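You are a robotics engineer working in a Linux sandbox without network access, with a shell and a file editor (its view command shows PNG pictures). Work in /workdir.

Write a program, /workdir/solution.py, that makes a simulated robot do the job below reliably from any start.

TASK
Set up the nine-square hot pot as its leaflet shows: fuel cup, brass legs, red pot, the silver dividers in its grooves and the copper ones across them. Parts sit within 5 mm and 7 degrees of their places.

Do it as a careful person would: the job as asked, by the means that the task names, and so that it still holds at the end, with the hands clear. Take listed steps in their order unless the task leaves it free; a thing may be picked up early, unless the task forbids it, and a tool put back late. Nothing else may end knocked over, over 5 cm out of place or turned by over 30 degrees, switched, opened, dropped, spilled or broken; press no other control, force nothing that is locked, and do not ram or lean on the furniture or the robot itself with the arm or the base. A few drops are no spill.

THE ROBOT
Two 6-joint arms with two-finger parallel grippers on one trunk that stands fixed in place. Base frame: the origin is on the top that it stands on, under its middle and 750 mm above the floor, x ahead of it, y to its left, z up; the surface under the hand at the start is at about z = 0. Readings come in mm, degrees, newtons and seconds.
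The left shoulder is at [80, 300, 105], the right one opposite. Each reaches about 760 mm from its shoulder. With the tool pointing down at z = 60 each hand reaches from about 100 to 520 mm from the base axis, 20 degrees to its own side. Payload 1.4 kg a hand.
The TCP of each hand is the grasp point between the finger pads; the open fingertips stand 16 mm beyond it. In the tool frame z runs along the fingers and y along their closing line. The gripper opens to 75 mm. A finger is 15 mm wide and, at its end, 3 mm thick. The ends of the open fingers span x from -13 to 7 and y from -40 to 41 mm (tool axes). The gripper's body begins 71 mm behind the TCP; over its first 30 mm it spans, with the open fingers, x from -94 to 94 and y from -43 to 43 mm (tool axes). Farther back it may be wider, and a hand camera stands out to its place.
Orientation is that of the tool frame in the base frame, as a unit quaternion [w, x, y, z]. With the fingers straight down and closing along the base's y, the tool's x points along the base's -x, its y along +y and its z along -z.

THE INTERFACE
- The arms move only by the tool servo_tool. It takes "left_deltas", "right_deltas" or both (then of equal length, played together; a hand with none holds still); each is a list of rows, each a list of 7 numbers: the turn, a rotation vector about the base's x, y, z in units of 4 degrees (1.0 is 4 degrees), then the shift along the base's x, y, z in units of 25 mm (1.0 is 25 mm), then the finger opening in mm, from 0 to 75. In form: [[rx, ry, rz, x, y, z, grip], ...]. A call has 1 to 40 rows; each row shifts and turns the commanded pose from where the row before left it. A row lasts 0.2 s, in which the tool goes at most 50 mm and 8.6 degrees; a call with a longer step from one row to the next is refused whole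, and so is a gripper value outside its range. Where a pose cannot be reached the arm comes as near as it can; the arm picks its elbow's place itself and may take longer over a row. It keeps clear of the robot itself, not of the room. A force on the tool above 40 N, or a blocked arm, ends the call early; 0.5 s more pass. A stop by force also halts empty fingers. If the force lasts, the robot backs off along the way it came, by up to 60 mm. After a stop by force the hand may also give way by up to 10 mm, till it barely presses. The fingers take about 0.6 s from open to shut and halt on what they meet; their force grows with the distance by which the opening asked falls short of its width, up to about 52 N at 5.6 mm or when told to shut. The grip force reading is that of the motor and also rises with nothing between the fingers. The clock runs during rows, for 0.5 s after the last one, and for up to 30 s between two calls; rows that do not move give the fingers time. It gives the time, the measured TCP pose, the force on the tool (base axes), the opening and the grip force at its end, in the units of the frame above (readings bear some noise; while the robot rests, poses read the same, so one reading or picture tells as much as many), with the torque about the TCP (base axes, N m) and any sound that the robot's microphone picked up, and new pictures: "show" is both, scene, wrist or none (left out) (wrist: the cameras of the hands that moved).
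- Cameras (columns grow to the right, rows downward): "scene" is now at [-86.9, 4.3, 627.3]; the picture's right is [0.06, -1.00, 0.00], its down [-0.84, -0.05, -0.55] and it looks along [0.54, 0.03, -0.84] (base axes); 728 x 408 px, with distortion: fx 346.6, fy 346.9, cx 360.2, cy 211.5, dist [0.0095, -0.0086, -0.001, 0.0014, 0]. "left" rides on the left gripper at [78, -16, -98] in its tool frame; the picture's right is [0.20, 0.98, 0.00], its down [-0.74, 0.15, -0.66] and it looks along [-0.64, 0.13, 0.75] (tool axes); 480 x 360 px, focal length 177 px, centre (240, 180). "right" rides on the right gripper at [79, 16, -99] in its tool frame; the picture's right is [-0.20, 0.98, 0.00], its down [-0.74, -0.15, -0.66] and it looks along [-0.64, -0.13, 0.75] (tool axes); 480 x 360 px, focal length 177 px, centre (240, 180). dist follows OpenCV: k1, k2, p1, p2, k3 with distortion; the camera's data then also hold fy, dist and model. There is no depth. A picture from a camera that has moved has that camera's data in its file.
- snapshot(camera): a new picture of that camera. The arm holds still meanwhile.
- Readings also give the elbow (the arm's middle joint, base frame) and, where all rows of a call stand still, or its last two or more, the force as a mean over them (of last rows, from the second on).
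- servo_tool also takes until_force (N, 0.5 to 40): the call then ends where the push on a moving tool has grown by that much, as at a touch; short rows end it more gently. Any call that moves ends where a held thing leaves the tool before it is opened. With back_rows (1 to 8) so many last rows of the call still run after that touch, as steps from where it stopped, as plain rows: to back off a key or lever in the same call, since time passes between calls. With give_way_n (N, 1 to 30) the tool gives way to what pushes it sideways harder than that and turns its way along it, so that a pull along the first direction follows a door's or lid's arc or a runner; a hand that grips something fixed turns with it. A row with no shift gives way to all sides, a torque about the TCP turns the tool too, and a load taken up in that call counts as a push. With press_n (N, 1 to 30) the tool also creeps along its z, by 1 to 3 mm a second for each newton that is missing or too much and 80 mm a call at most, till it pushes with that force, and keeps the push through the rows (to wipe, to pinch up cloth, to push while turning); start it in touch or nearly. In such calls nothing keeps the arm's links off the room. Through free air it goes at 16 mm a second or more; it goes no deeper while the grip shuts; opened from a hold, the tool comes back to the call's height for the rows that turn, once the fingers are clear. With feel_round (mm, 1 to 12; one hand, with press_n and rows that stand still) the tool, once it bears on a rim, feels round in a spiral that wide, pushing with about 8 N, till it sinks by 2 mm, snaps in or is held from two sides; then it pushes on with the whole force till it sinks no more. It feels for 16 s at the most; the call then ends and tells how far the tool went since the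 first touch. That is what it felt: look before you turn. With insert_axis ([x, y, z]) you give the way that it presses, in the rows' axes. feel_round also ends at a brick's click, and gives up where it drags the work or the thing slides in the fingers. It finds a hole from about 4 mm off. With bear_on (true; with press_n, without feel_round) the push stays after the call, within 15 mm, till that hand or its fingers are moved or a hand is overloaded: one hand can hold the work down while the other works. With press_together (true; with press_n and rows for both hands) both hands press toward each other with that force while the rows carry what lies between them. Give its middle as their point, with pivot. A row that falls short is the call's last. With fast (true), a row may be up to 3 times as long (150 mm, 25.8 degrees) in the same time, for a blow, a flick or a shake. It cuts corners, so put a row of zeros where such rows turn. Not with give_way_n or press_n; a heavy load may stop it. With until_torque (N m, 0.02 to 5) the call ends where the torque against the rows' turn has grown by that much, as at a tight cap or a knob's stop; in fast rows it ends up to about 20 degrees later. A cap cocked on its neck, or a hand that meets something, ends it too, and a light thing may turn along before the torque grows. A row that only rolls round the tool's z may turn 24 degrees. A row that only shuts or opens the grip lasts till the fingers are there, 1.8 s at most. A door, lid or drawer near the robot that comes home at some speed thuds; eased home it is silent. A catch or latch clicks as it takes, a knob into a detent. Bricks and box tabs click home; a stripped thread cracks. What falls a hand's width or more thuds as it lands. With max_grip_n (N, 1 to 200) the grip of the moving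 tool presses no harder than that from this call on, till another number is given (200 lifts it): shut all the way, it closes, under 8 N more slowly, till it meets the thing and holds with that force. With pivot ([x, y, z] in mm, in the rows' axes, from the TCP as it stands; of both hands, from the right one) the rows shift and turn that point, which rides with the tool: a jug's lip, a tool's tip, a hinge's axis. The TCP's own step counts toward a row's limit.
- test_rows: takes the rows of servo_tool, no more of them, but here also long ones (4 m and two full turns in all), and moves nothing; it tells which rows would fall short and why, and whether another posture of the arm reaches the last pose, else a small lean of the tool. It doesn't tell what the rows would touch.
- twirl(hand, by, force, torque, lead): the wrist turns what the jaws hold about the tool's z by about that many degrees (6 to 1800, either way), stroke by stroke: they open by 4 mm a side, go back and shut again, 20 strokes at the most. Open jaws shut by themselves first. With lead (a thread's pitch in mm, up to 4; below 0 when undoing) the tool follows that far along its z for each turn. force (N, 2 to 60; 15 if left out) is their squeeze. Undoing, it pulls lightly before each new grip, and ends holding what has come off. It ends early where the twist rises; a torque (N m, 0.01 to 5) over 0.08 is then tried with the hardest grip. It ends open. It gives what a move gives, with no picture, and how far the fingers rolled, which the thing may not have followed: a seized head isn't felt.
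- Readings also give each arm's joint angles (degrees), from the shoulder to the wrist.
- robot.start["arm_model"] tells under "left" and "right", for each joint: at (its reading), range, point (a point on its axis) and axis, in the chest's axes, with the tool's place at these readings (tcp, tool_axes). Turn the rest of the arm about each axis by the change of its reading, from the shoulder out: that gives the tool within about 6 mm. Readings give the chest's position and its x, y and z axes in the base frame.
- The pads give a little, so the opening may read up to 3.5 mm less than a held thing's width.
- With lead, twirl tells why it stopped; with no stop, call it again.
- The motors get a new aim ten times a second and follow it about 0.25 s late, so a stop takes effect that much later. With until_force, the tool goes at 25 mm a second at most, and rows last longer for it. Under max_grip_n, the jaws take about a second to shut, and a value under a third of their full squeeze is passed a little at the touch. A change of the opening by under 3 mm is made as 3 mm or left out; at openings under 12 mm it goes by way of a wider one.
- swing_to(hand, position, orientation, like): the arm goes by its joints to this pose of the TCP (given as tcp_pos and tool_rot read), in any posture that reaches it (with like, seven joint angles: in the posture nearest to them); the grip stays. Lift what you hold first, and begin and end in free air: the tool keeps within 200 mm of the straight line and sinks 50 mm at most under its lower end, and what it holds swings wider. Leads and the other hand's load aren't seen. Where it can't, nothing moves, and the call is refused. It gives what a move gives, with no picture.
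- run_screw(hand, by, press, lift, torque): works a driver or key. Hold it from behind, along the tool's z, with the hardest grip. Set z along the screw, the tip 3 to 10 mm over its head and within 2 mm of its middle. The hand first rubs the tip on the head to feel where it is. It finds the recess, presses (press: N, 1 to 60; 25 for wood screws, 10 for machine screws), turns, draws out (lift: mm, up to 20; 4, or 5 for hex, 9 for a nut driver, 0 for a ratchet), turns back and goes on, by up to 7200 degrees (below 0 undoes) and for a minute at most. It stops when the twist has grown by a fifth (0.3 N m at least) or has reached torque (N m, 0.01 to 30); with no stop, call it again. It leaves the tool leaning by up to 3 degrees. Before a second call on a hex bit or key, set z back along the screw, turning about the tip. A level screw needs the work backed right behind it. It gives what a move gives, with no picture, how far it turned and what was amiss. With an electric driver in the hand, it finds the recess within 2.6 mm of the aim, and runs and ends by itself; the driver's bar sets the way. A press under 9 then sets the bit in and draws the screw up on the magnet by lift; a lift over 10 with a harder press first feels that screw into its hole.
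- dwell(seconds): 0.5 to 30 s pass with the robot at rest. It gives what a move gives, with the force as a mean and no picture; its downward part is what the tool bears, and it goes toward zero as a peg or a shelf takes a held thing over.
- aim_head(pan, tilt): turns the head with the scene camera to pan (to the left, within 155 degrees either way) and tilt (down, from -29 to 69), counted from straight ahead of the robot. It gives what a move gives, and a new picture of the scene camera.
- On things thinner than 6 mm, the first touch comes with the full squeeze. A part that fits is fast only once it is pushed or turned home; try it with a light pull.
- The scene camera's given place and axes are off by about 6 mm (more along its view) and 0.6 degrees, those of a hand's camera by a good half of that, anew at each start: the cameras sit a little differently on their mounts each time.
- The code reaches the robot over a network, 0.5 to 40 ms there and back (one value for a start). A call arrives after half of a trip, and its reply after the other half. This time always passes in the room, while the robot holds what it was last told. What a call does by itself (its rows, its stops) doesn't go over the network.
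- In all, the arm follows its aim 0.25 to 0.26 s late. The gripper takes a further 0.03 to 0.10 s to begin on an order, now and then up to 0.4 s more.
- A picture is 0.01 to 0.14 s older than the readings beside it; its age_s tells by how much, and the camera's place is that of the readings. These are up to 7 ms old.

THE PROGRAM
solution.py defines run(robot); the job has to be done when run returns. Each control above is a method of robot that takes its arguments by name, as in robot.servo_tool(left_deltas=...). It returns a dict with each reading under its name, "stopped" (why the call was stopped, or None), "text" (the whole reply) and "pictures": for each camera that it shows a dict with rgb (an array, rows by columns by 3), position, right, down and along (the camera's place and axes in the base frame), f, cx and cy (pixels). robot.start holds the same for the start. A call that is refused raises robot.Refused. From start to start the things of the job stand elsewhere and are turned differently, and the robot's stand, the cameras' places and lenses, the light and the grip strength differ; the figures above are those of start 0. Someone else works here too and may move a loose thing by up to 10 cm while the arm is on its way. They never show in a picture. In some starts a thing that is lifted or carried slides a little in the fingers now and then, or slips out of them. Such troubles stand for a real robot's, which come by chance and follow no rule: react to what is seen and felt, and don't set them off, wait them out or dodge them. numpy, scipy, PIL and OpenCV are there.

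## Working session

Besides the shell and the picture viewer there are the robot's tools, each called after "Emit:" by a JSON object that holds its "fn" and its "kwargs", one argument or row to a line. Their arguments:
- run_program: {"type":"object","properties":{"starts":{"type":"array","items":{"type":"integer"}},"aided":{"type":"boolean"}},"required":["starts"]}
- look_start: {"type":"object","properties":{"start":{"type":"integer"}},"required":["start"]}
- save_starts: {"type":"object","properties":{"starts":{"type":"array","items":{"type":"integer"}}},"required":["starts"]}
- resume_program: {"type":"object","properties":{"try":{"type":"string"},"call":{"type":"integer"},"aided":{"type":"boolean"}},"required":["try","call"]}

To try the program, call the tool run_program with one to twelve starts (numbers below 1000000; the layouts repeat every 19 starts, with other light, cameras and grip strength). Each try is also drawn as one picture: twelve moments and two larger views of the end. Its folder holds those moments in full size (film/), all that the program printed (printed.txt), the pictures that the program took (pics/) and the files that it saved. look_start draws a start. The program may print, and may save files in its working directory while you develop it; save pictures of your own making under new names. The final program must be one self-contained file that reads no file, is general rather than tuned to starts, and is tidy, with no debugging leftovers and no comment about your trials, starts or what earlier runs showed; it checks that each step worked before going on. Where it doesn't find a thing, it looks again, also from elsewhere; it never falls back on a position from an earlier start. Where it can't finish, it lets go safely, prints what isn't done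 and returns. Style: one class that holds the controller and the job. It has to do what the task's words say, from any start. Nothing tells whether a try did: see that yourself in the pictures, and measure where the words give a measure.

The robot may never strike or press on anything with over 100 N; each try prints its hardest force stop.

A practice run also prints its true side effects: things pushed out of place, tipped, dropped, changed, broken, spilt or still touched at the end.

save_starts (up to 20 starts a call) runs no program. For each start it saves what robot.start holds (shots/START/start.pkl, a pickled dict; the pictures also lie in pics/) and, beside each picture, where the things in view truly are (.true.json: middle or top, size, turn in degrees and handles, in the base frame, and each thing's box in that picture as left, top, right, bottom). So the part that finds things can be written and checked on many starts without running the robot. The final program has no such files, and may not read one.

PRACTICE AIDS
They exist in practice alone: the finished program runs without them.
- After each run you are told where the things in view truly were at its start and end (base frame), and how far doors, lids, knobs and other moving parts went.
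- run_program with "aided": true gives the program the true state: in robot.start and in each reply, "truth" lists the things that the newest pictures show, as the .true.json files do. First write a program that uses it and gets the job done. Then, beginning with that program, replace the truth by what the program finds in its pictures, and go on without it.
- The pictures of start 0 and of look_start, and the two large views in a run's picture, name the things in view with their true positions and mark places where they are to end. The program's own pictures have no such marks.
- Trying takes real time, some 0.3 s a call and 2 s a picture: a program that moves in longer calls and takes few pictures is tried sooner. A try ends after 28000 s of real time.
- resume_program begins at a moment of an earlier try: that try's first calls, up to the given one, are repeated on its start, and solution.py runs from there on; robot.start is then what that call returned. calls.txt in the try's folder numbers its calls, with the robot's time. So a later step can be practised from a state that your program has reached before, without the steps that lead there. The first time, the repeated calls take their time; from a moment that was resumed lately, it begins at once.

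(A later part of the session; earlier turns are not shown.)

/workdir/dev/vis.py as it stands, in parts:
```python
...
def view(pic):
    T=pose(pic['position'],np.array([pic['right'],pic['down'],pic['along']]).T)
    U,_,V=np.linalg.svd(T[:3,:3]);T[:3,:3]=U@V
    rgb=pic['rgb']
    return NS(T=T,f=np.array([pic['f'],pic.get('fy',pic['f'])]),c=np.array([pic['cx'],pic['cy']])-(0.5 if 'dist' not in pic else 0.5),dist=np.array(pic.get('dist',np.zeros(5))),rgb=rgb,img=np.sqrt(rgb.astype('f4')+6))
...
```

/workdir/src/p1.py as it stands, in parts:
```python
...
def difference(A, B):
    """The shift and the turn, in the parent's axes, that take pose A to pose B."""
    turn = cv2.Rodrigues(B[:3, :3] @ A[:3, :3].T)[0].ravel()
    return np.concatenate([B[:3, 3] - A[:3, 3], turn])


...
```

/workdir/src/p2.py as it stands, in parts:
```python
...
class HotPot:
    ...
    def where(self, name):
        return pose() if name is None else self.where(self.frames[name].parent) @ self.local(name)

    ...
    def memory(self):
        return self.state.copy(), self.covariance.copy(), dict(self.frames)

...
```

```bash
cd /workdir; cat src/p3.py
```

```text
    def clearance(self, hand, path, opening, other_joints, load=None, skip=None):
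        """The gap between an arm with its load (kind, pose in the hand) and all else, along a path."""
        carried = hand_balls(hand, opening)
        if load:
            points = apply(load[1], SHAPES[load[0]].edges[::2].mean(1))
            carried = np.r_[carried, np.c_[points, np.zeros(len(points))]]
        balls = np.array([self.arm_balls(hand, q, carried) for q in path])
        centres, radii = balls[..., :3], balls[..., 3]
        x, y, z = centres.transpose(2, 0, 1)
        back, left, right = self.bounds
        gap = np.minimum.reduce([z, (back - x) * 0.9 + z * 0.43,
                                 np.maximum(z - CLUTTER, np.minimum(left - y, y - right))])
        for ball in np.r_[MAST, self.arm_balls(OTHER[hand], other_joints, hand_balls(OTHER[hand], 50))]:
            gap = np.minimum(gap, np.linalg.norm(centres - ball[:3], axis=2) - ball[3] - 8)
        for name in self.things():
            if name not in (skip, self.held[hand]):
                model, points = SHAPES[kind_of(name)], apply(invert(self.where(name)), centres)
                near = np.linalg.norm(points - model.centre, axis=2) - radii < model.radius + 25
                depth = np.tensordot(points[near], model.planes[..., :3], (1, 2)) + model.planes[..., 3]
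                gap[near] = np.minimum(gap[near], depth.max(2).min(1))
        return (gap - radii).min(1)

    def load_of(self, hand):
        name = self.held[hand]
        return name and (kind_of(name), self.local(name))

    def nearest(self, hand, T):
        """Joint readings that put the tool at T's place, leaning it if the joint limits demand it."""
        for _ in range(20):
            q = self.motors(hand, T)
            allowed = np.clip(q, LOW + 2.5, HIGH - 2.5)
            if np.abs(q - allowed).max() < 0.1:
                break
            T = np.c_[self.tool_at(hand, allowed)[:, :3], T[:, 3]]
        return allowed

    def straight(self, hand, A, B):
        twist = difference(A, B)
        count = math.ceil(max(size(twist)[0] / 10, size(twist)[1] / 3, 1))
        return [self.nearest(hand, displaced(A, twist * t)) for t in np.linspace(0, 1, count + 1)]

    def swing(self, hand, a, b):
        """A path between joint readings that keeps to an even height and keeps the load upright."""
        A, B = self.tool_at(hand, a), self.tool_at(hand, b)
        up = self.local(self.held[hand])[:3, 2] if self.held[hand] else None
        count = math.ceil(max(size(difference(A, B))[0] / 14, np.abs(b - a).max() / 4, 1))
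        path = []
        for t in np.linspace(0, 1, count + 1):
            T, blend = self.tool_at(hand, a + t * (b - a)), A + t * (B - A)
            T[2, 3] = blend[2, 3]
            if up is not None:
                T = displaced(T, [0, 0, 0, *np.cross(T[:3, :3] @ up, blend[:3, :3] @ up)])
            path.append(self.nearest(hand, T))
        return path

    def route(self, hand, T, opening):
        """A path to T that passes well over all things: up, across and down."""
        start, best = self.tool_at(hand, joints(hand, self.goal[hand])), (-np.inf, None)
        for height, inward in itertools.product(range(0, 301, 30), (0, 70)):
            if 0 < height < min(start[2, 3], T[2, 3]):
                continue
            ups = []
            for end in (start, T):
                toward = np.r_[[60, 300 * SIDE[hand]] - end[:2, 3], 0]
                high = raised(end, max(0, height - end[2, 3]))
                ups.append(self.straight(hand, end, high))
                if inward:
                    ups[-1] += self.straight(hand, high, pose(*toward * inward / np.linalg.norm(toward)) @ high)
            path = ups[0] + self.swing(hand, ups[0][-1], ups[1][-1]) + ups[1][::-1]
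            gap = self.clearance(hand, path, opening, self.read_joints(OTHER[hand]), self.load_of(hand))
            places = np.array([forward(hand, q)[:3, 3] for q in path])
            near_ends = [gap[i] - 2 + 0.15 * np.linalg.norm(places - places[i], axis=1) for i in (0, -1)]
            slack = (gap - np.minimum(22, np.minimum(*near_ends))).min()
            if slack >= 0:
                return path
            if slack > best[0] and gap.min() > min(4, gap[0] - 1, gap[-1] - 1):
                best = slack, path
        if best[1] is None:
            raise RuntimeError(f'the {hand} arm has no clear way')
        return best[1]

    def strain(self, hand, T, rise):
        """The cost of bringing the tool to T and straight up from there, as to the joint limits."""
        spare = room(self.motors(hand, T))
        if spare > 3:
            spare = min(spare, room(self.motors(hand, raised(T, rise))))
        return max(0, 14 - spare) ** 2 / 25 if spare > 3 else np.inf

    def crowding(self, hand, T, rise, opening, skip):
        """The cost of bringing the open hand to T and up from there, as to the things around it."""
        path = [self.nearest(hand, raised(T, height)) for height in np.linspace(0, rise, 5)]
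        if path[-1][2] < LOW[2] + 8:
            return np.inf
        gap = self.clearance(hand, path, opening, PARKED, skip=skip).min()
        return max(0, 10 - gap) ** 2 / 12 if gap > 2 else np.inf

    def plan_for(self, kind, seat):
        """The best hand, part and grasp for filling a seat, or None."""
        spec, base = KINDS[kind], self.where(KINDS[kind].base)
        parts = {name: self.where(name) for name in self.things()
                 if kind_of(name) == kind and name not in self.seated}
        options = []
        for hand, (index, (G, cost)) in itertools.product(SIDE, enumerate(spec.grasps)):
            picks = [(self.strain(hand, T @ G, spec.sunk + 4), name) for name, T in parts.items()]
            if min(picks)[0] < np.inf:
                puts = [(self.strain(hand, base @ spec.seats[seat] @ pose(yaw=turn) @ G, spec.hover), turn)
                        for turn in spec.turns]
                options += [(cost + a + b, hand, index, name, turn)
                            for (a, name), (b, turn) in itertools.product(picks, puts) if a + b < np.inf]
        best, known = None, {}
        for cost, hand, index, name, turn in sorted(options):
            if best and cost >= best.cost:
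                break
            G, place = spec.grasps[index][0], spec.seats[seat] @ pose(yaw=turn)
            rise, ends = spec.top - G[2, 3] + 28, (parts[name] @ G, base @ place @ G)
            for key, T, skip in ((name, ends[0], None), (turn, ends[1], name)):
                if cost < np.inf and (hand, index, key) not in known:
                    known[hand, index, key] = self.crowding(hand, T, rise, spec.opening, skip)
                cost += known.get((hand, index, key), 0)
            cost += np.abs(self.motors(hand, ends[0]) - self.motors(hand, ends[1])).max() / 100
            if cost < (best.cost if best else np.inf):
                best = Record(cost=cost, hand=hand, name=name, spec=spec, grasp=G, rise=rise, seat=seat,
                              place=place)
        return best

    def open_seats(self, kind):
        taken = [seat for name, seat in self.seated.items() if kind_of(name) == kind]
        return [seat for seat in range(len(KINDS[kind].seats)) if seat not in taken]

    def plan(self, kind):
        """The plan for the hardest open seat, which the other parts would only make harder."""
        plans = [self.plan_for(kind, seat) for seat in self.open_seats(kind)]
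        if not any(plans):
            raise RuntimeError(f'no hand can bring the {kind} to its place')
        return max(filter(None, plans), key=lambda plan: plan.cost)

    # ---- moving

    def play(self, hand, poses, rest=2, **options):
        """Sends the tool through poses, given as they are read, and lets it come to rest."""
        twists = [difference(a, b) for a, b in zip([self.goal[hand]] + poses, poses)] + [np.zeros(6)] * rest
        rows = [[*np.r_[np.degrees(t[3:]) / 4, t[:3] / 25].tolist(), float(self.opening[hand])] for t in twists]
        before = self.read_pose(hand)
        for first in range(0, len(rows), 40):
            self.reading = self.robot.servo_tool(**{f'{hand}_deltas': rows[first:first + 40]}, **options)
            if self.reading['stopped']:
                break
        self.forget_play(hand, *size(difference(before, self.read_pose(hand))))
        self.goal[hand] = poses[-1] if poses else self.goal[hand]
        short, askew = size(difference(self.read_pose(hand), self.goal[hand]))
        if self.reading['stopped'] or short > 20 or askew > 7:
            self.goal[hand] = self.read_pose(hand)
            raise RuntimeError(f'the {hand} arm stopped short: {self.reading["stopped"]}')

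    def forget_play(self, hand, distance, angle):
        """The further an arm has moved, the less is known of the play in its joints."""
        kept, slot = math.exp(-distance / 120 - angle / 40) * 0.9, self.frames[hand].slot
        self.state[slot] *= kept
        self.covariance[slot] *= kept
        self.covariance[:, slot] *= kept
        self.loosen(hand, ARM_PLAY * math.sqrt(1 - kept ** 2))
        self.loosen(f'{hand} joints', np.full(6, math.radians(0.04) * math.sqrt(distance / 300)))

    def follow(self, hand, path, pace):
        """Runs along joint readings, easing in and out, at the most pace mm in a row."""
        poses = [self.goal[hand]] + [forward(hand, q) for q in path]
        path = np.array([joints(hand, poses[0])] + path)
        steps = [size(difference(a, b)) for a, b in zip(poses, poses[1:])]
        effort = np.cumsum([0] + [max(mm / pace, angle / min(8, pace / 4), 1e-6) for mm, angle in steps])
        t = np.linspace(0, 1, math.ceil(1.5 * effort[-1]) + 1)[1:]
        timed = np.transpose([np.interp(effort[-1] * t * t * (3 - 2 * t), effort, q) for q in path.T])
        self.play(hand, [forward(hand, q) for q in timed])

    def move(self, hand, T, pace=15):
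        self.follow(hand, self.straight(hand, self.tool_at(hand, joints(hand, self.goal[hand])), T), pace)

    def travel(self, hand, T):
        path = self.route(hand, T, self.read_width(hand) if self.held[hand] else self.opening[hand])
        self.follow(hand, path, 28 if self.held[hand] else 44)

    def trim(self, hand, tolerance=0.6):
        """Makes up for the distance by which the soft arm has come to rest off its goal."""
        goal = self.goal[hand]
        for _ in range(3):
            error = difference(self.read_pose(hand), goal)
            if np.linalg.norm(error[:3] * [1, 1, 0.5]) < tolerance and size(error)[1] < 0.7 * tolerance:
                return
            self.goal[hand] = displaced(goal, -0.8 * error)
            self.play(hand, [goal])

    def grip(self, hand, opening, **options):
        self.opening[hand] = opening
        self.play(hand, [], rest=5, **options)

    def park(self, hand):
        if np.abs(self.read_joints(hand) - PARKED).max() > 8:
            self.travel(hand, self.tool_at(hand, PARKED))

    # ---- finding things

    def gaze(self, hand, point, roll=0, lean=0):
        """Points a hand's camera at a place from a safe height, and takes a picture."""
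        azimuth = math.degrees(math.atan2(point[1] - 300 * SIDE[hand], point[0] - 60))
        self.park(OTHER[hand])
        for distance, share in itertools.product((150, 200, 250), (1, 0.7, 0.4, 0)):
            T = pose(*point, yaw=azimuth, pitch=-28, roll=lean * share) @ pose(z=distance, yaw=roll * share) @ DOWN
            if self.clearance(hand, [self.nearest(hand, T)], 75, PARKED)[0] > 30:
                break
        self.travel(hand, T)
        return self.snapshot(hand)

    def views_of_table(self):
        """Pictures from more and more places: the head's first, then the hands'."""
        for hand in SIDE:
            self.park(hand)
        yield self.snapshot('scene')
        for pan in (20, -20, 0):
            yield self.aim_head(pan, HEAD_TILT)
        for hand, x, y in itertools.product(SIDE, (250, 420), (50, 280)):
            if not self.held[hand]:
                yield self.gaze(hand, (x, y * SIDE[hand], 70))

    def find(self, names):
        for view in self.views_of_table():
            names = [name for name in names if not self.search(view, name)]
            if not names:
                return
        raise RuntimeError(f'the {names[0]} is nowhere to be seen')

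    def check_mount(self, hand):
        """Finds how a hand's camera sits on its mount from where it sees the fingers."""
        good = 0
        for opening in (75, 36, 55, 20, 66, 45):
            self.grip(hand, opening)
            before = self.memory()
            result = self.fit(self.snapshot(hand), hand, 4, gripper_shape(hand, self.read_width(hand)).edges)
            if result.share < 0.75 or result.surprise > 4:
                self.recall(before)
            good += result.share >= 0.75 and result.surprise <= 4
            if good == 2:
                return

    def survey(self):
        """Finds the things, and learns each arm's errors by looking at them from several sides."""
        self.bounds = 560, 1000, -1000
        for hand in SIDE:
            self.move(hand, raised(self.where(hand), 55), 25)
        for hand in SIDE:
            self.park(hand)
            self.check_mount(hand)
        self.aim_head(0, HEAD_TILT)
        self.stock_rack()
        self.find(list(LOOKS))
        self.fence()
        for hand, own in (('right', 'rack'), ('left', 'pot')):
            for name, roll, lean in (('plate', 0, 0), ('plate', 70, 12), ('plate', -70, -12), (own, 0, 0)):
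                view = self.gaze(hand, self.where(name)[:3, 3] + [0, 0, 25 if name == 'plate' else 55], roll, lean)
                if self.see(view, name):
                    for other in LOOKS:
                        if other != name:
                            self.see(view, other)

    def fence(self):
        """Beyond the job's things the table isn't known to be free: behind, to the left and right."""
        points = np.concatenate([apply(self.where(name), SHAPES[name].edges[:, 0]) for name in LOOKS])
        self.bounds = points[:, 0].max() + 12, points[:, 1].max() + 45, points[:, 1].min() - 45

    def locate(self, view, name):
        """Measures a thing anew; if it isn't where it was, it is searched for."""
        return self.see(view, name) or self.see(view, name, NUDGED)

    # ---- the steps of the job

    def pick(self, plan):
        hand, name, spec = plan.hand, plan.name, plan.spec
        stand = 'rack' if self.frames[name].parent == 'rack' else name
        self.park(OTHER[hand])
        self.opening[hand] = spec.opening
        self.travel(hand, raised(self.where(name) @ plan.grasp, plan.rise + 8))
        for height in (plan.rise - 8, 0):
            view = self.snapshot(hand)
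            if not self.locate(view, stand):
                self.find([stand])
                raise RuntimeError(f'the {stand} has been moved')
            if stand != name:
                self.see(view, name)
            self.move(hand, raised(self.where(name) @ plan.grasp, height))
            self.trim(hand, 0.8)
        self.grip(hand, 0, max_grip_n=spec.squeeze)
        if abs(self.read_width(hand) - spec.width) > 2 + spec.width / 20:
            raise RuntimeError(f'the {name} is not between the fingers')
        self.held[hand] = name
        self.attach(name, hand, invert(plan.grasp), spec.slide)
        if stand != name:
            self.loosen(stand, spread(1, 1, 0, 0, 0, 0.4))
        self.move(hand, raised(self.where(hand), spec.sunk + 20), 8)
        self.see(self.snapshot(hand), name)

    def tool_for(self, plan, height):
        """The tool's pose at which the held part stands at a height over its seat."""
        return raised(self.where(plan.spec.base) @ plan.place, height) @ invert(self.local(plan.name))

    def line_up(self, plan):
        hand, spec = plan.hand, plan.spec
        for count in range(4):
            view = self.snapshot(hand)
            self.see(view, plan.name, spec.slide * [1, 0, 1, 0, 1, 0] * (count == 0))
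            self.locate(view, spec.base)
            off, askew = size(difference(self.where(hand), self.tool_for(plan, spec.hover)) * [1, 1, .3, 1, 1, 1])
            if count and off < 1.2 and askew < 0.8:
                return
            self.move(hand, self.tool_for(plan, spec.hover))
            self.trim(hand)

    def lower(self, plan):
        """Lowers the held part into its seat, a little at a time; tells if it got all the way."""
        hand, spec = plan.hand, plan.spec
        self.move(hand, self.tool_for(plan, spec.entry + 4), 6)
        self.trim(hand)
        free = self.read_push(hand)
        for height in np.linspace(spec.entry - 4, -4, math.ceil(spec.entry / 8) + 1):
            self.move(hand, self.tool_for(plan, height), 3)
            left = self.where(hand)[2, 3] - self.tool_for(plan, 0)[2, 3]
            if left - height > 2.5 and self.read_push(hand) - free > 6:
                return left < 3
        return True

    def place(self, plan):
        hand, name, spec = plan.hand, plan.name, plan.spec
        self.travel(hand, self.tool_for(plan, spec.hover + 12))
        for _ in range(4):
            self.line_up(plan)
            if self.lower(plan):
                break
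            self.move(hand, self.tool_for(plan, spec.hover), 8)
        else:
            raise RuntimeError(f'the {name} does not go in')
        self.move(hand, self.tool_for(plan, 0), 3)
        self.grip(hand, spec.opening)
        self.held[hand], self.seated[name] = None, plan.seat
        self.attach(name, spec.base, plan.place, spec.play)
        self.move(hand, raised(self.where(hand), plan.rise))
        view = self.snapshot(hand)
        self.locate(view, spec.base)
        self.see(view, name)

    def run(self):
        self.survey()
        for kind in KINDS:
            while self.open_seats(kind):
                plan = self.plan(kind)
                self.pick(plan)
                self.place(plan)
        for hand in SIDE:
            self.park(hand)


def run(robot):
    HotPot(robot).run()
```

```bash
cd /workdir; cat dev/ed.py dev/show.py dev/sim.py dev/simall.sh dev/lay.py; ls runs/005_start17 runs/005_start17/pics | head -40; cat solution.py | head -60
```

```text
class F:
    def __init__(s,p): s.p='/workdir/src/'+p;s.t=open(s.p).read()
    def rep(s,x,y,n=1):
        assert s.t.count(x)==n,(s.t.count(x),x);s.t=s.t.replace(x,y);return s
    def cut(s,a,b,y):
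        i=s.t.index(a);j=s.t.index(b,i+1) if b else len(s.t);s.t=s.t[:i]+y+s.t[j:];return s
    def __enter__(s): return s
    def __exit__(s,e,*a):
        if e is None: open(s.p,'w').write(s.t)
# drawing helpers for the solution's views; exec after the solution
def overlay(J,v,names,scale=3,crop=None,gamma=.7,pad=25):
    im=(255*(v.rgb/255.)**gamma).astype('uint8');im=cv2.resize(im,None,fx=scale,fy=scale,interpolation=cv2.INTER_CUBIC);ov=im.copy();allU=[]
    for name in names:
        E=J.visible(v,name,J.things())[0] if isinstance(name,str) else name[1]
        if not isinstance(name,str): name=name[0]
        if not len(E): continue
        T=invert(J.where(v.camera+' camera'))@J.where(name);U=project(v,apply(T,E));allU.append(U.reshape(-1,2))
        o,c,w,_=scan(v,T,E,4);m,t=nearest_edges(o,c,v.floor,.7);ok=(t>0)&(abs(m)<.8)
        for (a,b),k in zip(U,ok):
            a,b=a*.8+b*.2,a*.2+b*.8
            cv2.line(ov,tuple(int(x) for x in ((a+.5)*scale-.5)*8),tuple(int(x) for x in ((b+.5)*scale-.5)*8),(0,255,0) if k else (255,0,255),1,cv2.LINE_AA,3)
    im=cv2.addWeighted(im,.25,ov,.75,0)
    if crop=='auto':
        if not allU: return im
        U=np.concatenate(allU);crop=[*np.maximum(U.min(0)-pad,0).astype(int),*(U.max(0)+pad).astype(int)]
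    if crop: im=im[crop[1]*scale:crop[3]*scale,crop[0]*scale:crop[2]*scale]
    return im
def tile(ims,out,cols):
    w=max(m.shape[1] for m in ims);h=max(m.shape[0] for m in ims)
    W=np.zeros((h*((len(ims)+cols-1)//cols),w*cols,3),'uint8')
    for i,m in enumerate(ims): W[(i//cols)*h:(i//cols)*h+m.shape[0],(i%cols)*w:(i%cols)*w+m.shape[1]]=m
    cv2.imwrite(out,W[...,::-1])
# kinematic dry run of the planner with perfect vision
import sys,pickle,time,os
os.environ['OMP_NUM_THREADS']='1';os.environ['OPENBLAS_NUM_THREADS']='1'
exec(''.join(open(f'/workdir/src/p{i}.py').read() for i in (1,2,3)))
sys.path.insert(0,'/workdir/dev')
import lay
from scipy.spatial.transform import Rotation as Rot
np.set_printoptions(precision=1,suppress=True,linewidth=170)
class Fake:
    def __init__(s,n):
        s.start=pickle.load(open(f'/workdir/shots/{n}/start.pkl','rb'));s.calls=0;s.rows=0;s.J=None;s.w={h:75 for h in SIDE};s.minroom=99
    def servo_tool(s,left_deltas=None,right_deltas=None,**k):
        d=dict(s.start);s.calls+=1
        for h,rows in(('left',left_deltas),('right',right_deltas)):
            for r in rows or []:
                assert np.linalg.norm(r[:3])*4<8.6 and np.linalg.norm(r[3:6])<2,r
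                s.T[h]=displaced(s.T[h],np.r_[25*np.array(r[3:6]),np.radians(4*np.array(r[:3]))]);s.rows+=1;s.w[h]=r[6];s.minroom=min(s.minroom,room(joints(h,s.T[h])))
            d[h+'_tcp_pos']=s.T[h][:3,3];q=Rot.from_matrix(s.T[h][:3,:3]).as_quat();d[h+'_tool_rot']=q[[3,0,1,2]];d[h+'_gripper_width']=s.w[h] or s.width
        return d
class Dry(HotPot):
    def snapshot(s,c): s.pics+=1
    def aim_head(s,*a): pass
    def see(s,*a,**k): return True
    def check_mount(s,h): pass
    def search(s,v,name): s.attach(name,None,s.Y[name],STANDING);return True
    def route(s,h,T,o):
        p=super().route(h,T,o);g=s.clearance(h,p,o,s.read_joints(OTHER[h]),s.load_of(h));s.gaps.append(g.min())
        if g.min()<5:
            i=g.argmin();why=[n for n in s.things() if s.clearance(h,p[i:i+1],o,s.read_joints(OTHER[h]),s.load_of(h),skip=n)[0]>g[i]+.01]
            print(f' [gap {g.min():.0f} at {i}/{len(g)} {h} {s.held[h]} {why} {forward(h,p[i])[:3,3]} {p[i]}]',end='')
        return p
    def plan(s,kind):
        p=super().plan(kind);s.robot.width=p.spec.width;G=p.grasp
        tilt=-np.degrees(np.arcsin(G[2,0]));print(f' {kind[:3]}:{p.hand[0]}{p.cost:.1f}/t{tilt:.0f}',end='',flush=True);return p
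def go(n,Y=None):
    R=Fake(n);J=Dry(R);R.T={h:J.read_pose(h) for h in SIDE};J.Y=Y or lay.layout(n);J.pics=0;J.gaps=[];t=time.time();print(n,end='')
    try: J.run()
    except RuntimeError as e: print(' FAIL',e,end='')
    print(f' | calls {R.calls} rows {R.rows} pics {J.pics} gap {min(J.gaps):.1f} room {R.minroom:.1f} {time.time()-t:.0f}s');return J
if __name__=='__main__':
    for n in map(int,sys.argv[1:]): go(n)
cd /workdir/dev; (python sim.py 0 1 2 3 4 5 6 7 8 9 > /tmp/o1 2>&1 &  python sim.py 10 11 12 13 14 15 16 17 18 > /tmp/o2 2>&1; wait); cat /tmp/o1 /tmp/o2
from vis import *
import json
def layout(s):
    seen={}
    for c in ['scene','left','right']:
        for t in json.load(open(f'/workdir/shots/{s}/pics/000_{c}.true.json'))['things']: seen[(t['name'],tuple(t['centre']))]=t
    g=lambda n:[t for (k,_),t in seen.items() if n in k]
    f=lambda t:pose([*t['centre'][:2],0],Rz(t['yaw']))
    d=g('silver divider')+g('copper divider');yaw=d[0]['yaw'];c=np.mean([t['centre'] for t in d],0)
    rack=pose([c[0],c[1],0],Rz(yaw))@pose([0,41.5,0])
    return dict(plate=f(g('stove plate')[0]),pot=f(g('red hot pot')[0]),cup=f(g('fuel cup')[0]),rack=rack)
runs/005_start17:
calls.txt
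film
film.png
log.pkl
pics
printed.txt
solution.py

runs/005_start17/pics:
000_left.json
000_left.png
000_right.json
000_right.png
000_scene.json
000_scene.png
004_right.json
004_right.png
008_right.json
008_right.png
011_right.json
011_right.png
013_right.json
013_right.png
016_right.json
016_right.png
018_left.json
018_left.png
020_left.json
020_left.png
021_scene.json
021_scene.png
029_right.json
029_right.png
030_left.json
030_left.png
031_scene.json
031_scene.png
042_right.json
042_right.png
import numpy as np, pickle, time, cv2
from scipy.spatial.transform import Rotation as Rot
def rot(v):
    return cv2.Rodrigues(np.asarray(v,float))[0]
def rotvec(R): return Rot.from_matrix(R).as_rotvec()
def Rx(a): return rot([np.radians(a),0,0])
def Ry(a): return rot([0,np.radians(a),0])
def Rz(a): return rot([0,0,np.radians(a)])
def pose(p=(0,0,0),R=None):
    T=np.eye(4); T[:3,3]=p
    if R is not None: T[:3,:3]=R
    return T
def inv(T): return pose(-T[:3,:3].T@T[:3,3],T[:3,:3].T)
def Rq(q): return Rot.from_quat([q[1],q[2],q[3],q[0]]).as_matrix()
DOWN=np.diag([-1.,1,-1])
SIDE={'left':1,'right':-1}
LIM=np.array([[-148,173],[-88,118],[2,175],[-88,88],[2,178],[-118,118.]])
def chain(h,q):
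    s=SIDE[h]
    P=np.array([[60,300*s,64],[80,300*s,105],[80,300*s,369],[325,300*s,429],[325,300*s,355],[325,300*s,355.]])
    A=np.array([[0,0,-s],[0,1,0],[0,1,0],[0,1,0],[s,0,0],[0,0,s]],float)
    T=np.eye(4);pts=[];ax=[]
    for p,a,d in zip(P,A,np.radians(np.array(q)-[0,0,90,90,90,0])):
        pts.append(T[:3,:3]@p+T[:3,3]);ax.append(T[:3,:3]@a)
        R=rot(a*d);T=T@pose(p-R@p,R)
    return T@pose([281,300*s,188.7],DOWN),np.array(pts),np.array(ax)
def fk(h,q): return chain(h,q)[0]
def ik(h,T):
    s=SIDE[h];R=T[:3,:3]
    W=T[:3,3]-44*R[:,0]-166.3*R[:,2]-[60,300*s,105]
    az=np.arctan2(W[1],W[0]);Q=rot([0,0,-az]);W=Q@W;R=Q@R
    z=R[:,2]
    pitch=np.arctan2(-z[0],-z[2]); side=np.arcsin(np.clip(z[1],-1,1))
    M=(rot([0,pitch,0])@rot([side,0,0])).T@R@DOWN
    roll=np.arctan2(M[1,0],M[0,0])
    u=W[0]-20+74*np.sin(pitch);v=W[2]+74*np.cos(pitch)
    L1,L2=264.,np.hypot(245,60)
    c=(u*u+v*v-L1*L1-L2*L2)/(2*L1*L2)
    if abs(c)>1: return None
    b=np.arccos(c)
    q2=np.arctan2(u,v)-np.arctan2(L2*np.sin(b),L1+L2*np.cos(b))
    q3=b+np.arctan2(60,245)
    return np.degrees([-s*az,q2,q3,pitch+np.pi-q2-q3,np.pi/2+s*side,s*roll])
def margin(h,T):
    q=ik(h,T)
    if q is None: return -99
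    return min((q-LIM[:,0]).min(),(LIM[:,1]-q).min(),q[2]-25)
def tool(p,yaw=0,tilt=0,lean=0):
    # tilt>0: fingers swing away from the camera side (camera goes down)
    return pose(p,Rz(yaw)@Ry(-tilt)@Rx(lean)@DOWN)
def lerp(A,B,t):
    return pose(A[:3,3]+t*(B[:3,3]-A[:3,3]),rot(t*rotvec(B[:3,:3]@A[:3,:3].T))@A[:3,:3])
class Arm:
    def __init__(s,robot):
        s.r=robot;s.last=robot.start;s.log=[]
        s.cmd={h:s.meas(h) for h in SIDE};s.g={h:75 for h in SIDE}
    def meas(s,h): return pose(s.last[h+'_tcp_pos'],Rq(s.last[h+'_tool_rot']))
    def q(s,h): return np.delete(s.last[h+'_joint angles'],2)
    def play(s,h,path,g=None,rest=2,**kw):
        if g is not None: s.g[h]=g
```

View /workdir/start0/pics/000_scene.png

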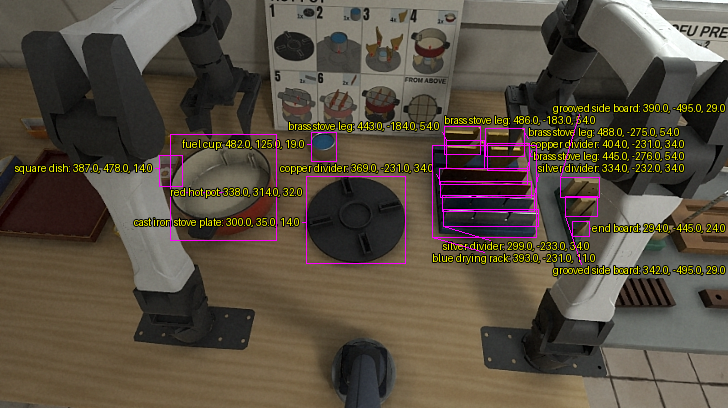

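```bash
cd /workdir; cat runs/005_start17/calls.txt | head -12; cat shots/2/pics/000_scene.true.json | head -c 900; echo
cat > dev/devlog.py <<'EOF'


# ---- development logging
import pickle, traceback, time


class Proxy:
    def __init__(s, robot):
        s.r, s.n, s.start, s.Refused, s.calls, s.last = robot, 0, robot.start, robot.Refused, [], None

    def __getattr__(s, name):
        def call(**k):
            s.n += 1
            d = getattr(s.r, name)(**k)
            e = {a: b for a, b in d.items() if a != 'pictures'}
            e['pictures'] = {c: {a: b for a, b in p.items() if a != 'rgb'} for c, p in (d.get('pictures') or {}).items()}
            s.calls.append((s.n, name, k, e))
            s.last = e
            if d.get('stopped'):
                print(f'   #{s.n} STOPPED {d["stopped"]}')
            return d
        return call


class Dev(HotPot):
    def __init__(s, robot):
        s.log = []
        super().__init__(robot)

    def dump(s):
        return dict(memory=tuple(s.memory()), reading={a: b for a, b in s.reading.items() if a != 'pictures'}, held=dict(s.held),
                    opening=dict(s.opening), seated=dict(s.seated), goal=dict(s.goal), bounds=s.bounds, n=s.robot.n)

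    def make_view(s, camera, picture):
        v = super().make_view(camera, picture)
        v.n = s.robot.n
        v.truth = (s.robot.last or {}).get('truth')
        return v

    def fit(s, view, name, *a, **k):
        before = s.dump()
        A = s.where(name)
        r = super().fit(view, name, *a, **k)
        s.log.append(dict(kind='fit', pic=view.n, camera=view.camera, name=name, a=a, k=k, before=before, after=s.dump(), r=vars(r), truth=view.truth))
        d = difference(A, s.where(name))
        print(f'     #{view.n} {view.camera[0]} {name:9s} ' + ' '.join(f'{a} {b:.2f}' for a, b in vars(r).items() if np.ndim(b) == 0)
              + f' moved {np.round(d[:3], 1)} {np.round(np.degrees(d[3:]), 1)}')
        return r


def traced(name):
    def method(s, *a, **k):
        def short(x):
            if isinstance(x, Record):
                return f'<{getattr(x, "name", "")} {getattr(x, "hand", "")}>'
            if isinstance(x, np.ndarray):
                return str(np.round(x[:3, 3])) if x.shape == (4, 4) else ''
            return str(x)[:40]
        print(f'#{s.robot.n} t={s.reading["t"]:.0f} {name}', *map(short, a))
        s.log.append(dict(kind=name, before=s.dump(), a=[x for x in a if not hasattr(x, 'rgb') and not callable(x)]))
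        try:
            return getattr(HotPot, name)(s, *a, **k)
        except RuntimeError as e:
            print(f'#{s.robot.n} !! {name}: {e}')
            raise
    return method


for _name in TRACED:
    if hasattr(HotPot, _name):
        setattr(Dev, _name, traced(_name))


def run(robot):
    np.set_printoptions(precision=1, suppress=True, linewidth=170)
    P = Proxy(robot)
    J = Dev(P)
    try:
        J.run()
    except Exception:
        print(traceback.format_exc())
    finally:
        for e in J.log:
            if 'a' in e and e['kind'] != 'fit':
                e['a'] = [{k: v for k, v in vars(x).items() if k != 'spec'} if isinstance(x, Record) else x for x in e['a']]
        pickle.dump(dict(log=J.log, calls=P.calls, end=J.dump()), open('log.pkl', 'wb'))
        print('cpu', time.process_time(), 'calls', P.n, 't', J.reading['t'])
EOF
cat > dev/mk.py <<'EOF'
import sys
t=''.join(open(f'/workdir/src/p{i}.py').read()+('\n\n' if i==1 else '') for i in (1,2,3))
if 'dev' in sys.argv:
    t+="\nTRACED='survey find pick place line_up lower hand_over recover settle check inspect release'.split()\n"+open('/workdir/dev/devlog.py').read()
open('/workdir/solution.py','w').write(t)
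compile(t,'solution.py','exec');print(len(t.splitlines()),'lines')
EOF
tail -c 200 src/p1.py | cat -A | tail -4; tail -c 100 src/p2.py | cat -A | tail -2; python dev/mk.py dev
```

```text
1 2.6 s servo_tool
2 5.9 s servo_tool
3 6.0 s snapshot
4 7.9 s servo_tool
5 9.1 s servo_tool
6 10.2 s servo_tool
7 10.2 s snapshot
8 12.0 s servo_tool
9 12.0 s snapshot
10 14.4 s servo_tool
11 14.4 s snapshot
12 18.0 s servo_tool
{"time_s": 0.0, "things": [{"name": "cast iron stove plate", "centre": [236.0, 2.0, 14.0], "size": [206.0, 206.0, 27.0], "yaw": -179.0, "tilt": 0, "foot_top_z": [0.0, 27.0], "box": [293, 248, 373, 324]}, {"name": "fuel cup", "centre": [464.0, 25.0, 19.0], "size": [56.0, 56.0, 38.0], "yaw": -43.0, "tilt": 0, "foot_top_z": [0.0, 38.0], "box": [309, 203, 329, 224]}, {"name": "brass stove leg", "centre": [462.0, -273.0, 54.0], "size": [70.0, 7.0, 92.0], "yaw": -86.0, "tilt": 0, "foot_top_z": [8.0, 100.0], "box": [404, 182, 428, 205]}, {"name": "brass stove leg", "centre": [455.0, -181.0, 54.0], "size": [70.0, 7.0, 92.0], "yaw": -86.0, "tilt": 0, "foot_top_z": [8.0, 100.0], "box": [375, 187, 399, 211]}, {"name": "brass stove leg", "centre": [505.0, -269.0, 54.0], "size": [70.0, 7.0, 92.0], "yaw": -86.0, "tilt": 0, "foot_top_z": [8.0, 100.0], "box": [400, 178, 416, 196]}, {"name": "brass stove
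              for colour, points in skin.items() if len(points)]$
    return np.mean(scores, 0) if scores else np.zeros(len(places))$
$
$
        return np.c_[centres, np.r_[carried[:, 3], [45] * 4, 58, [42] * 5]]$
$
1225 lines
```

Emit:
{"fn": "run_program", "kwargs": {
  "starts": [2],
  "aided": true
}}

```text
start 2: the program ran to its end; ended at 537 s after 322 calls; force stops 0; side effects: none; picture: runs/006_start2/film.png
truly, at the start (base frame, mm): cast iron stove plate middle [236.0, 2.0, 14.0], turned -179.0 degrees; fuel cup middle [464.0, 25.0, 19.0], turned -43.0 degrees; brass stove leg middle [462.0, -273.0, 54.0], turned -86.0 degrees; brass stove leg middle [455.0, -181.0, 54.0], turned -86.0 degrees; brass stove leg middle [505.0, -269.0, 54.0], turned -86.0 degrees; brass stove leg middle [498.0, -178.0, 54.0], turned -86.0 degrees; red hot pot middle [265.0, 236.0, 32.0], turned 1.0 degrees; silver divider middle [314.0, -238.0, 34.0], turned -86.0 degrees; silver divider middle [349.0, -235.0, 34.0], turned -86.0 degrees; copper divider middle [384.0, -232.0, 34.0], turned -86.0 degrees; copper divider middle [418.0, -230.0, 34.0], turned -86.0 degrees; blue drying rack middle [407.0, -230.0, 11.0], turned -86.0 degrees; end board middle [294.0, -445.0, 24.0], turned -90.0 degrees; square dish middle [387.0, 478.0, 14.0], turned -84.0 degrees; grooved side board middle [390.0, -495.0, 29.0], turned -90.0 degrees; grooved side board middle [342.0, -495.0, 29.0], turned -90.0 degrees
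truly, at the end (base frame, mm): cast iron stove plate middle [236.0, 2.0, 14.0], turned -179.0 degrees; brass stove leg middle [181.0, 56.0, 58.0], turned 136.0 degrees; brass stove leg middle [183.0, -54.0, 58.0], turned -134.0 degrees; red hot pot middle [237.0, 2.0, 120.0], turned -88.0 degrees; silver divider middle [270.0, 3.0, 118.0], turned -88.0 degrees; silver divider middle [204.0, 1.0, 118.0], turned -88.0 degrees; copper divider middle [235.0, 35.0, 118.0], turned 2.0 degrees; copper divider middle [239.0, -30.0, 118.0], turned 2.0 degrees; end board middle [294.0, -445.0, 24.0], turned -90.0 degrees; small triangular dish middle [257.0, 492.0, 14.0], turned -170.0 degrees; grooved side board middle [342.0, -495.0, 29.0], turned -90.0 degrees; end board middle [294.0, -545.0, 24.0], turned -90.0 degrees; green drying rack middle [342.0, -495.0, 1.0], turned -90.0 degrees; grooved side board middle [390.0, -495.0, 29.0], turned -90.0 degrees; ribbed drain board middle [177.0, -500.0, -1.0], turned -86.0 degrees; square dish middle [387.0, 478.0, 14.0], turned -84.0 degrees
 0. ] [-0.1 -0.1 -0. ]
#256 t=424 pick <copper 1 right>
     #259 r rack      share 0.96 amount 420.70 surprise 0.92 moved [ 0.  -0.1 -0. ] [-0.   0.  -0.2]
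     #259 r copper 1  share 0.94 amount 40.53 surprise 1.42 moved [ 0.  -1.9  0. ] [-0.   0.4  0. ]
     #262 r rack      share 0.94 amount 407.22 surprise 1.02 moved [-0.   0.3 -0. ] [-0.  -0.  -0.1]
     #262 r copper 1  share 0.93 amount 40.17 surprise 1.44 moved [-0.1 -0.3  0. ] [-0.   0.2 -0. ]
     #268 r copper 1  share 0.86 amount 40.71 surprise 1.37 moved [-0.1  3.5  0.7] [ 0.2 -0.1  0. ]
#268 t=446 place <copper 1 right>
#269 t=453 line_up <copper 1 right>
     #270 r copper 1  share 0.98 amount 42.07 surprise 0.89 moved [ 1.  -0.   0.8] [ 0.1 -0.8  0. ]
     #270 r pot       share 0.86 amount 177.68 surprise 2.46 moved [-0.  0.  0.] [ 0. -0.  0.]
     #275 r copper 1  share 0.93 amount 42.07 surprise 0.60 moved [ 0.1 -0.  -0.3] [ 0.   0.1 -0. ]
     #275 r pot       share 0.85 amount 182.59 surprise 1.53 moved [-0.  0.  0.] [ 0. -0. -0.]
#275 t=458 lower <copper 1 right>
     #290 r pot       share 0.82 amount 177.98 surprise 1.09 moved [ 0. -0. -0.] [ 0. -0. -0.]
     #290 r copper 1  share 0.99 amount 40.70 surprise 1.18 moved [-0.2  0.1 -0. ] [-0.  -0.1 -0.3]
#290 t=481 pick <copper 2 right>
     #292 r rack      share 0.95 amount 402.59 surprise 0.47 moved [-0.1  0.1 -0. ] [-0.  0. -0.]
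     #292 r copper 2  share 0.98 amount 38.94 surprise 0.53 moved [ 0.1 -0.1  0. ] [-0.   0.2  0.1]
     #296 r rack      share 0.96 amount 408.12 surprise 1.52 moved [-0.2  0.4  0. ] [-0.  0.  0.]
     #296 r copper 2  share 0.98 amount 41.73 surprise 0.50 moved [-0.   0.2  0. ] [-0.   0.1  0. ]
     #300 r copper 2  share 0.92 amount 44.00 surprise 0.71 moved [-0.1  0.9 -0.8] [-0.   0.1 -0.1]
#300 t=497 place <copper 2 right>
#301 t=505 line_up <copper 2 right>
     #302 r copper 2  share 0.94 amount 44.03 surprise 0.34 moved [ 0.2 -0.   0.2] [ 0.1 -0.2 -0. ]
     #302 r pot       share 0.88 amount 163.52 surprise 1.02 moved [-0.  0.  0.] [ 0. -0. -0.]
     #305 r copper 2  share 0.93 amount 44.01 surprise 0.72 moved [ 0.  -0.  -0.1] [ 0.   0.1 -0. ]
     #305 r pot       share 0.84 amount 171.66 surprise 0.52 moved [ 0. -0.  0.] [-0.  0.  0.]
#305 t=508 lower <copper 2 right>
     #321 r pot       share 0.81 amount 174.29 surprise 1.72 moved [ 0. -0. -0.] [-0. -0.  0.]
     #321 r copper 2  share 0.99 amount 43.81 surprise 1.26 moved [ 0.1  0.4 -0. ] [ 0.3 -0.   0. ]
cpu 27.332701328 calls 322 t 537.1
```

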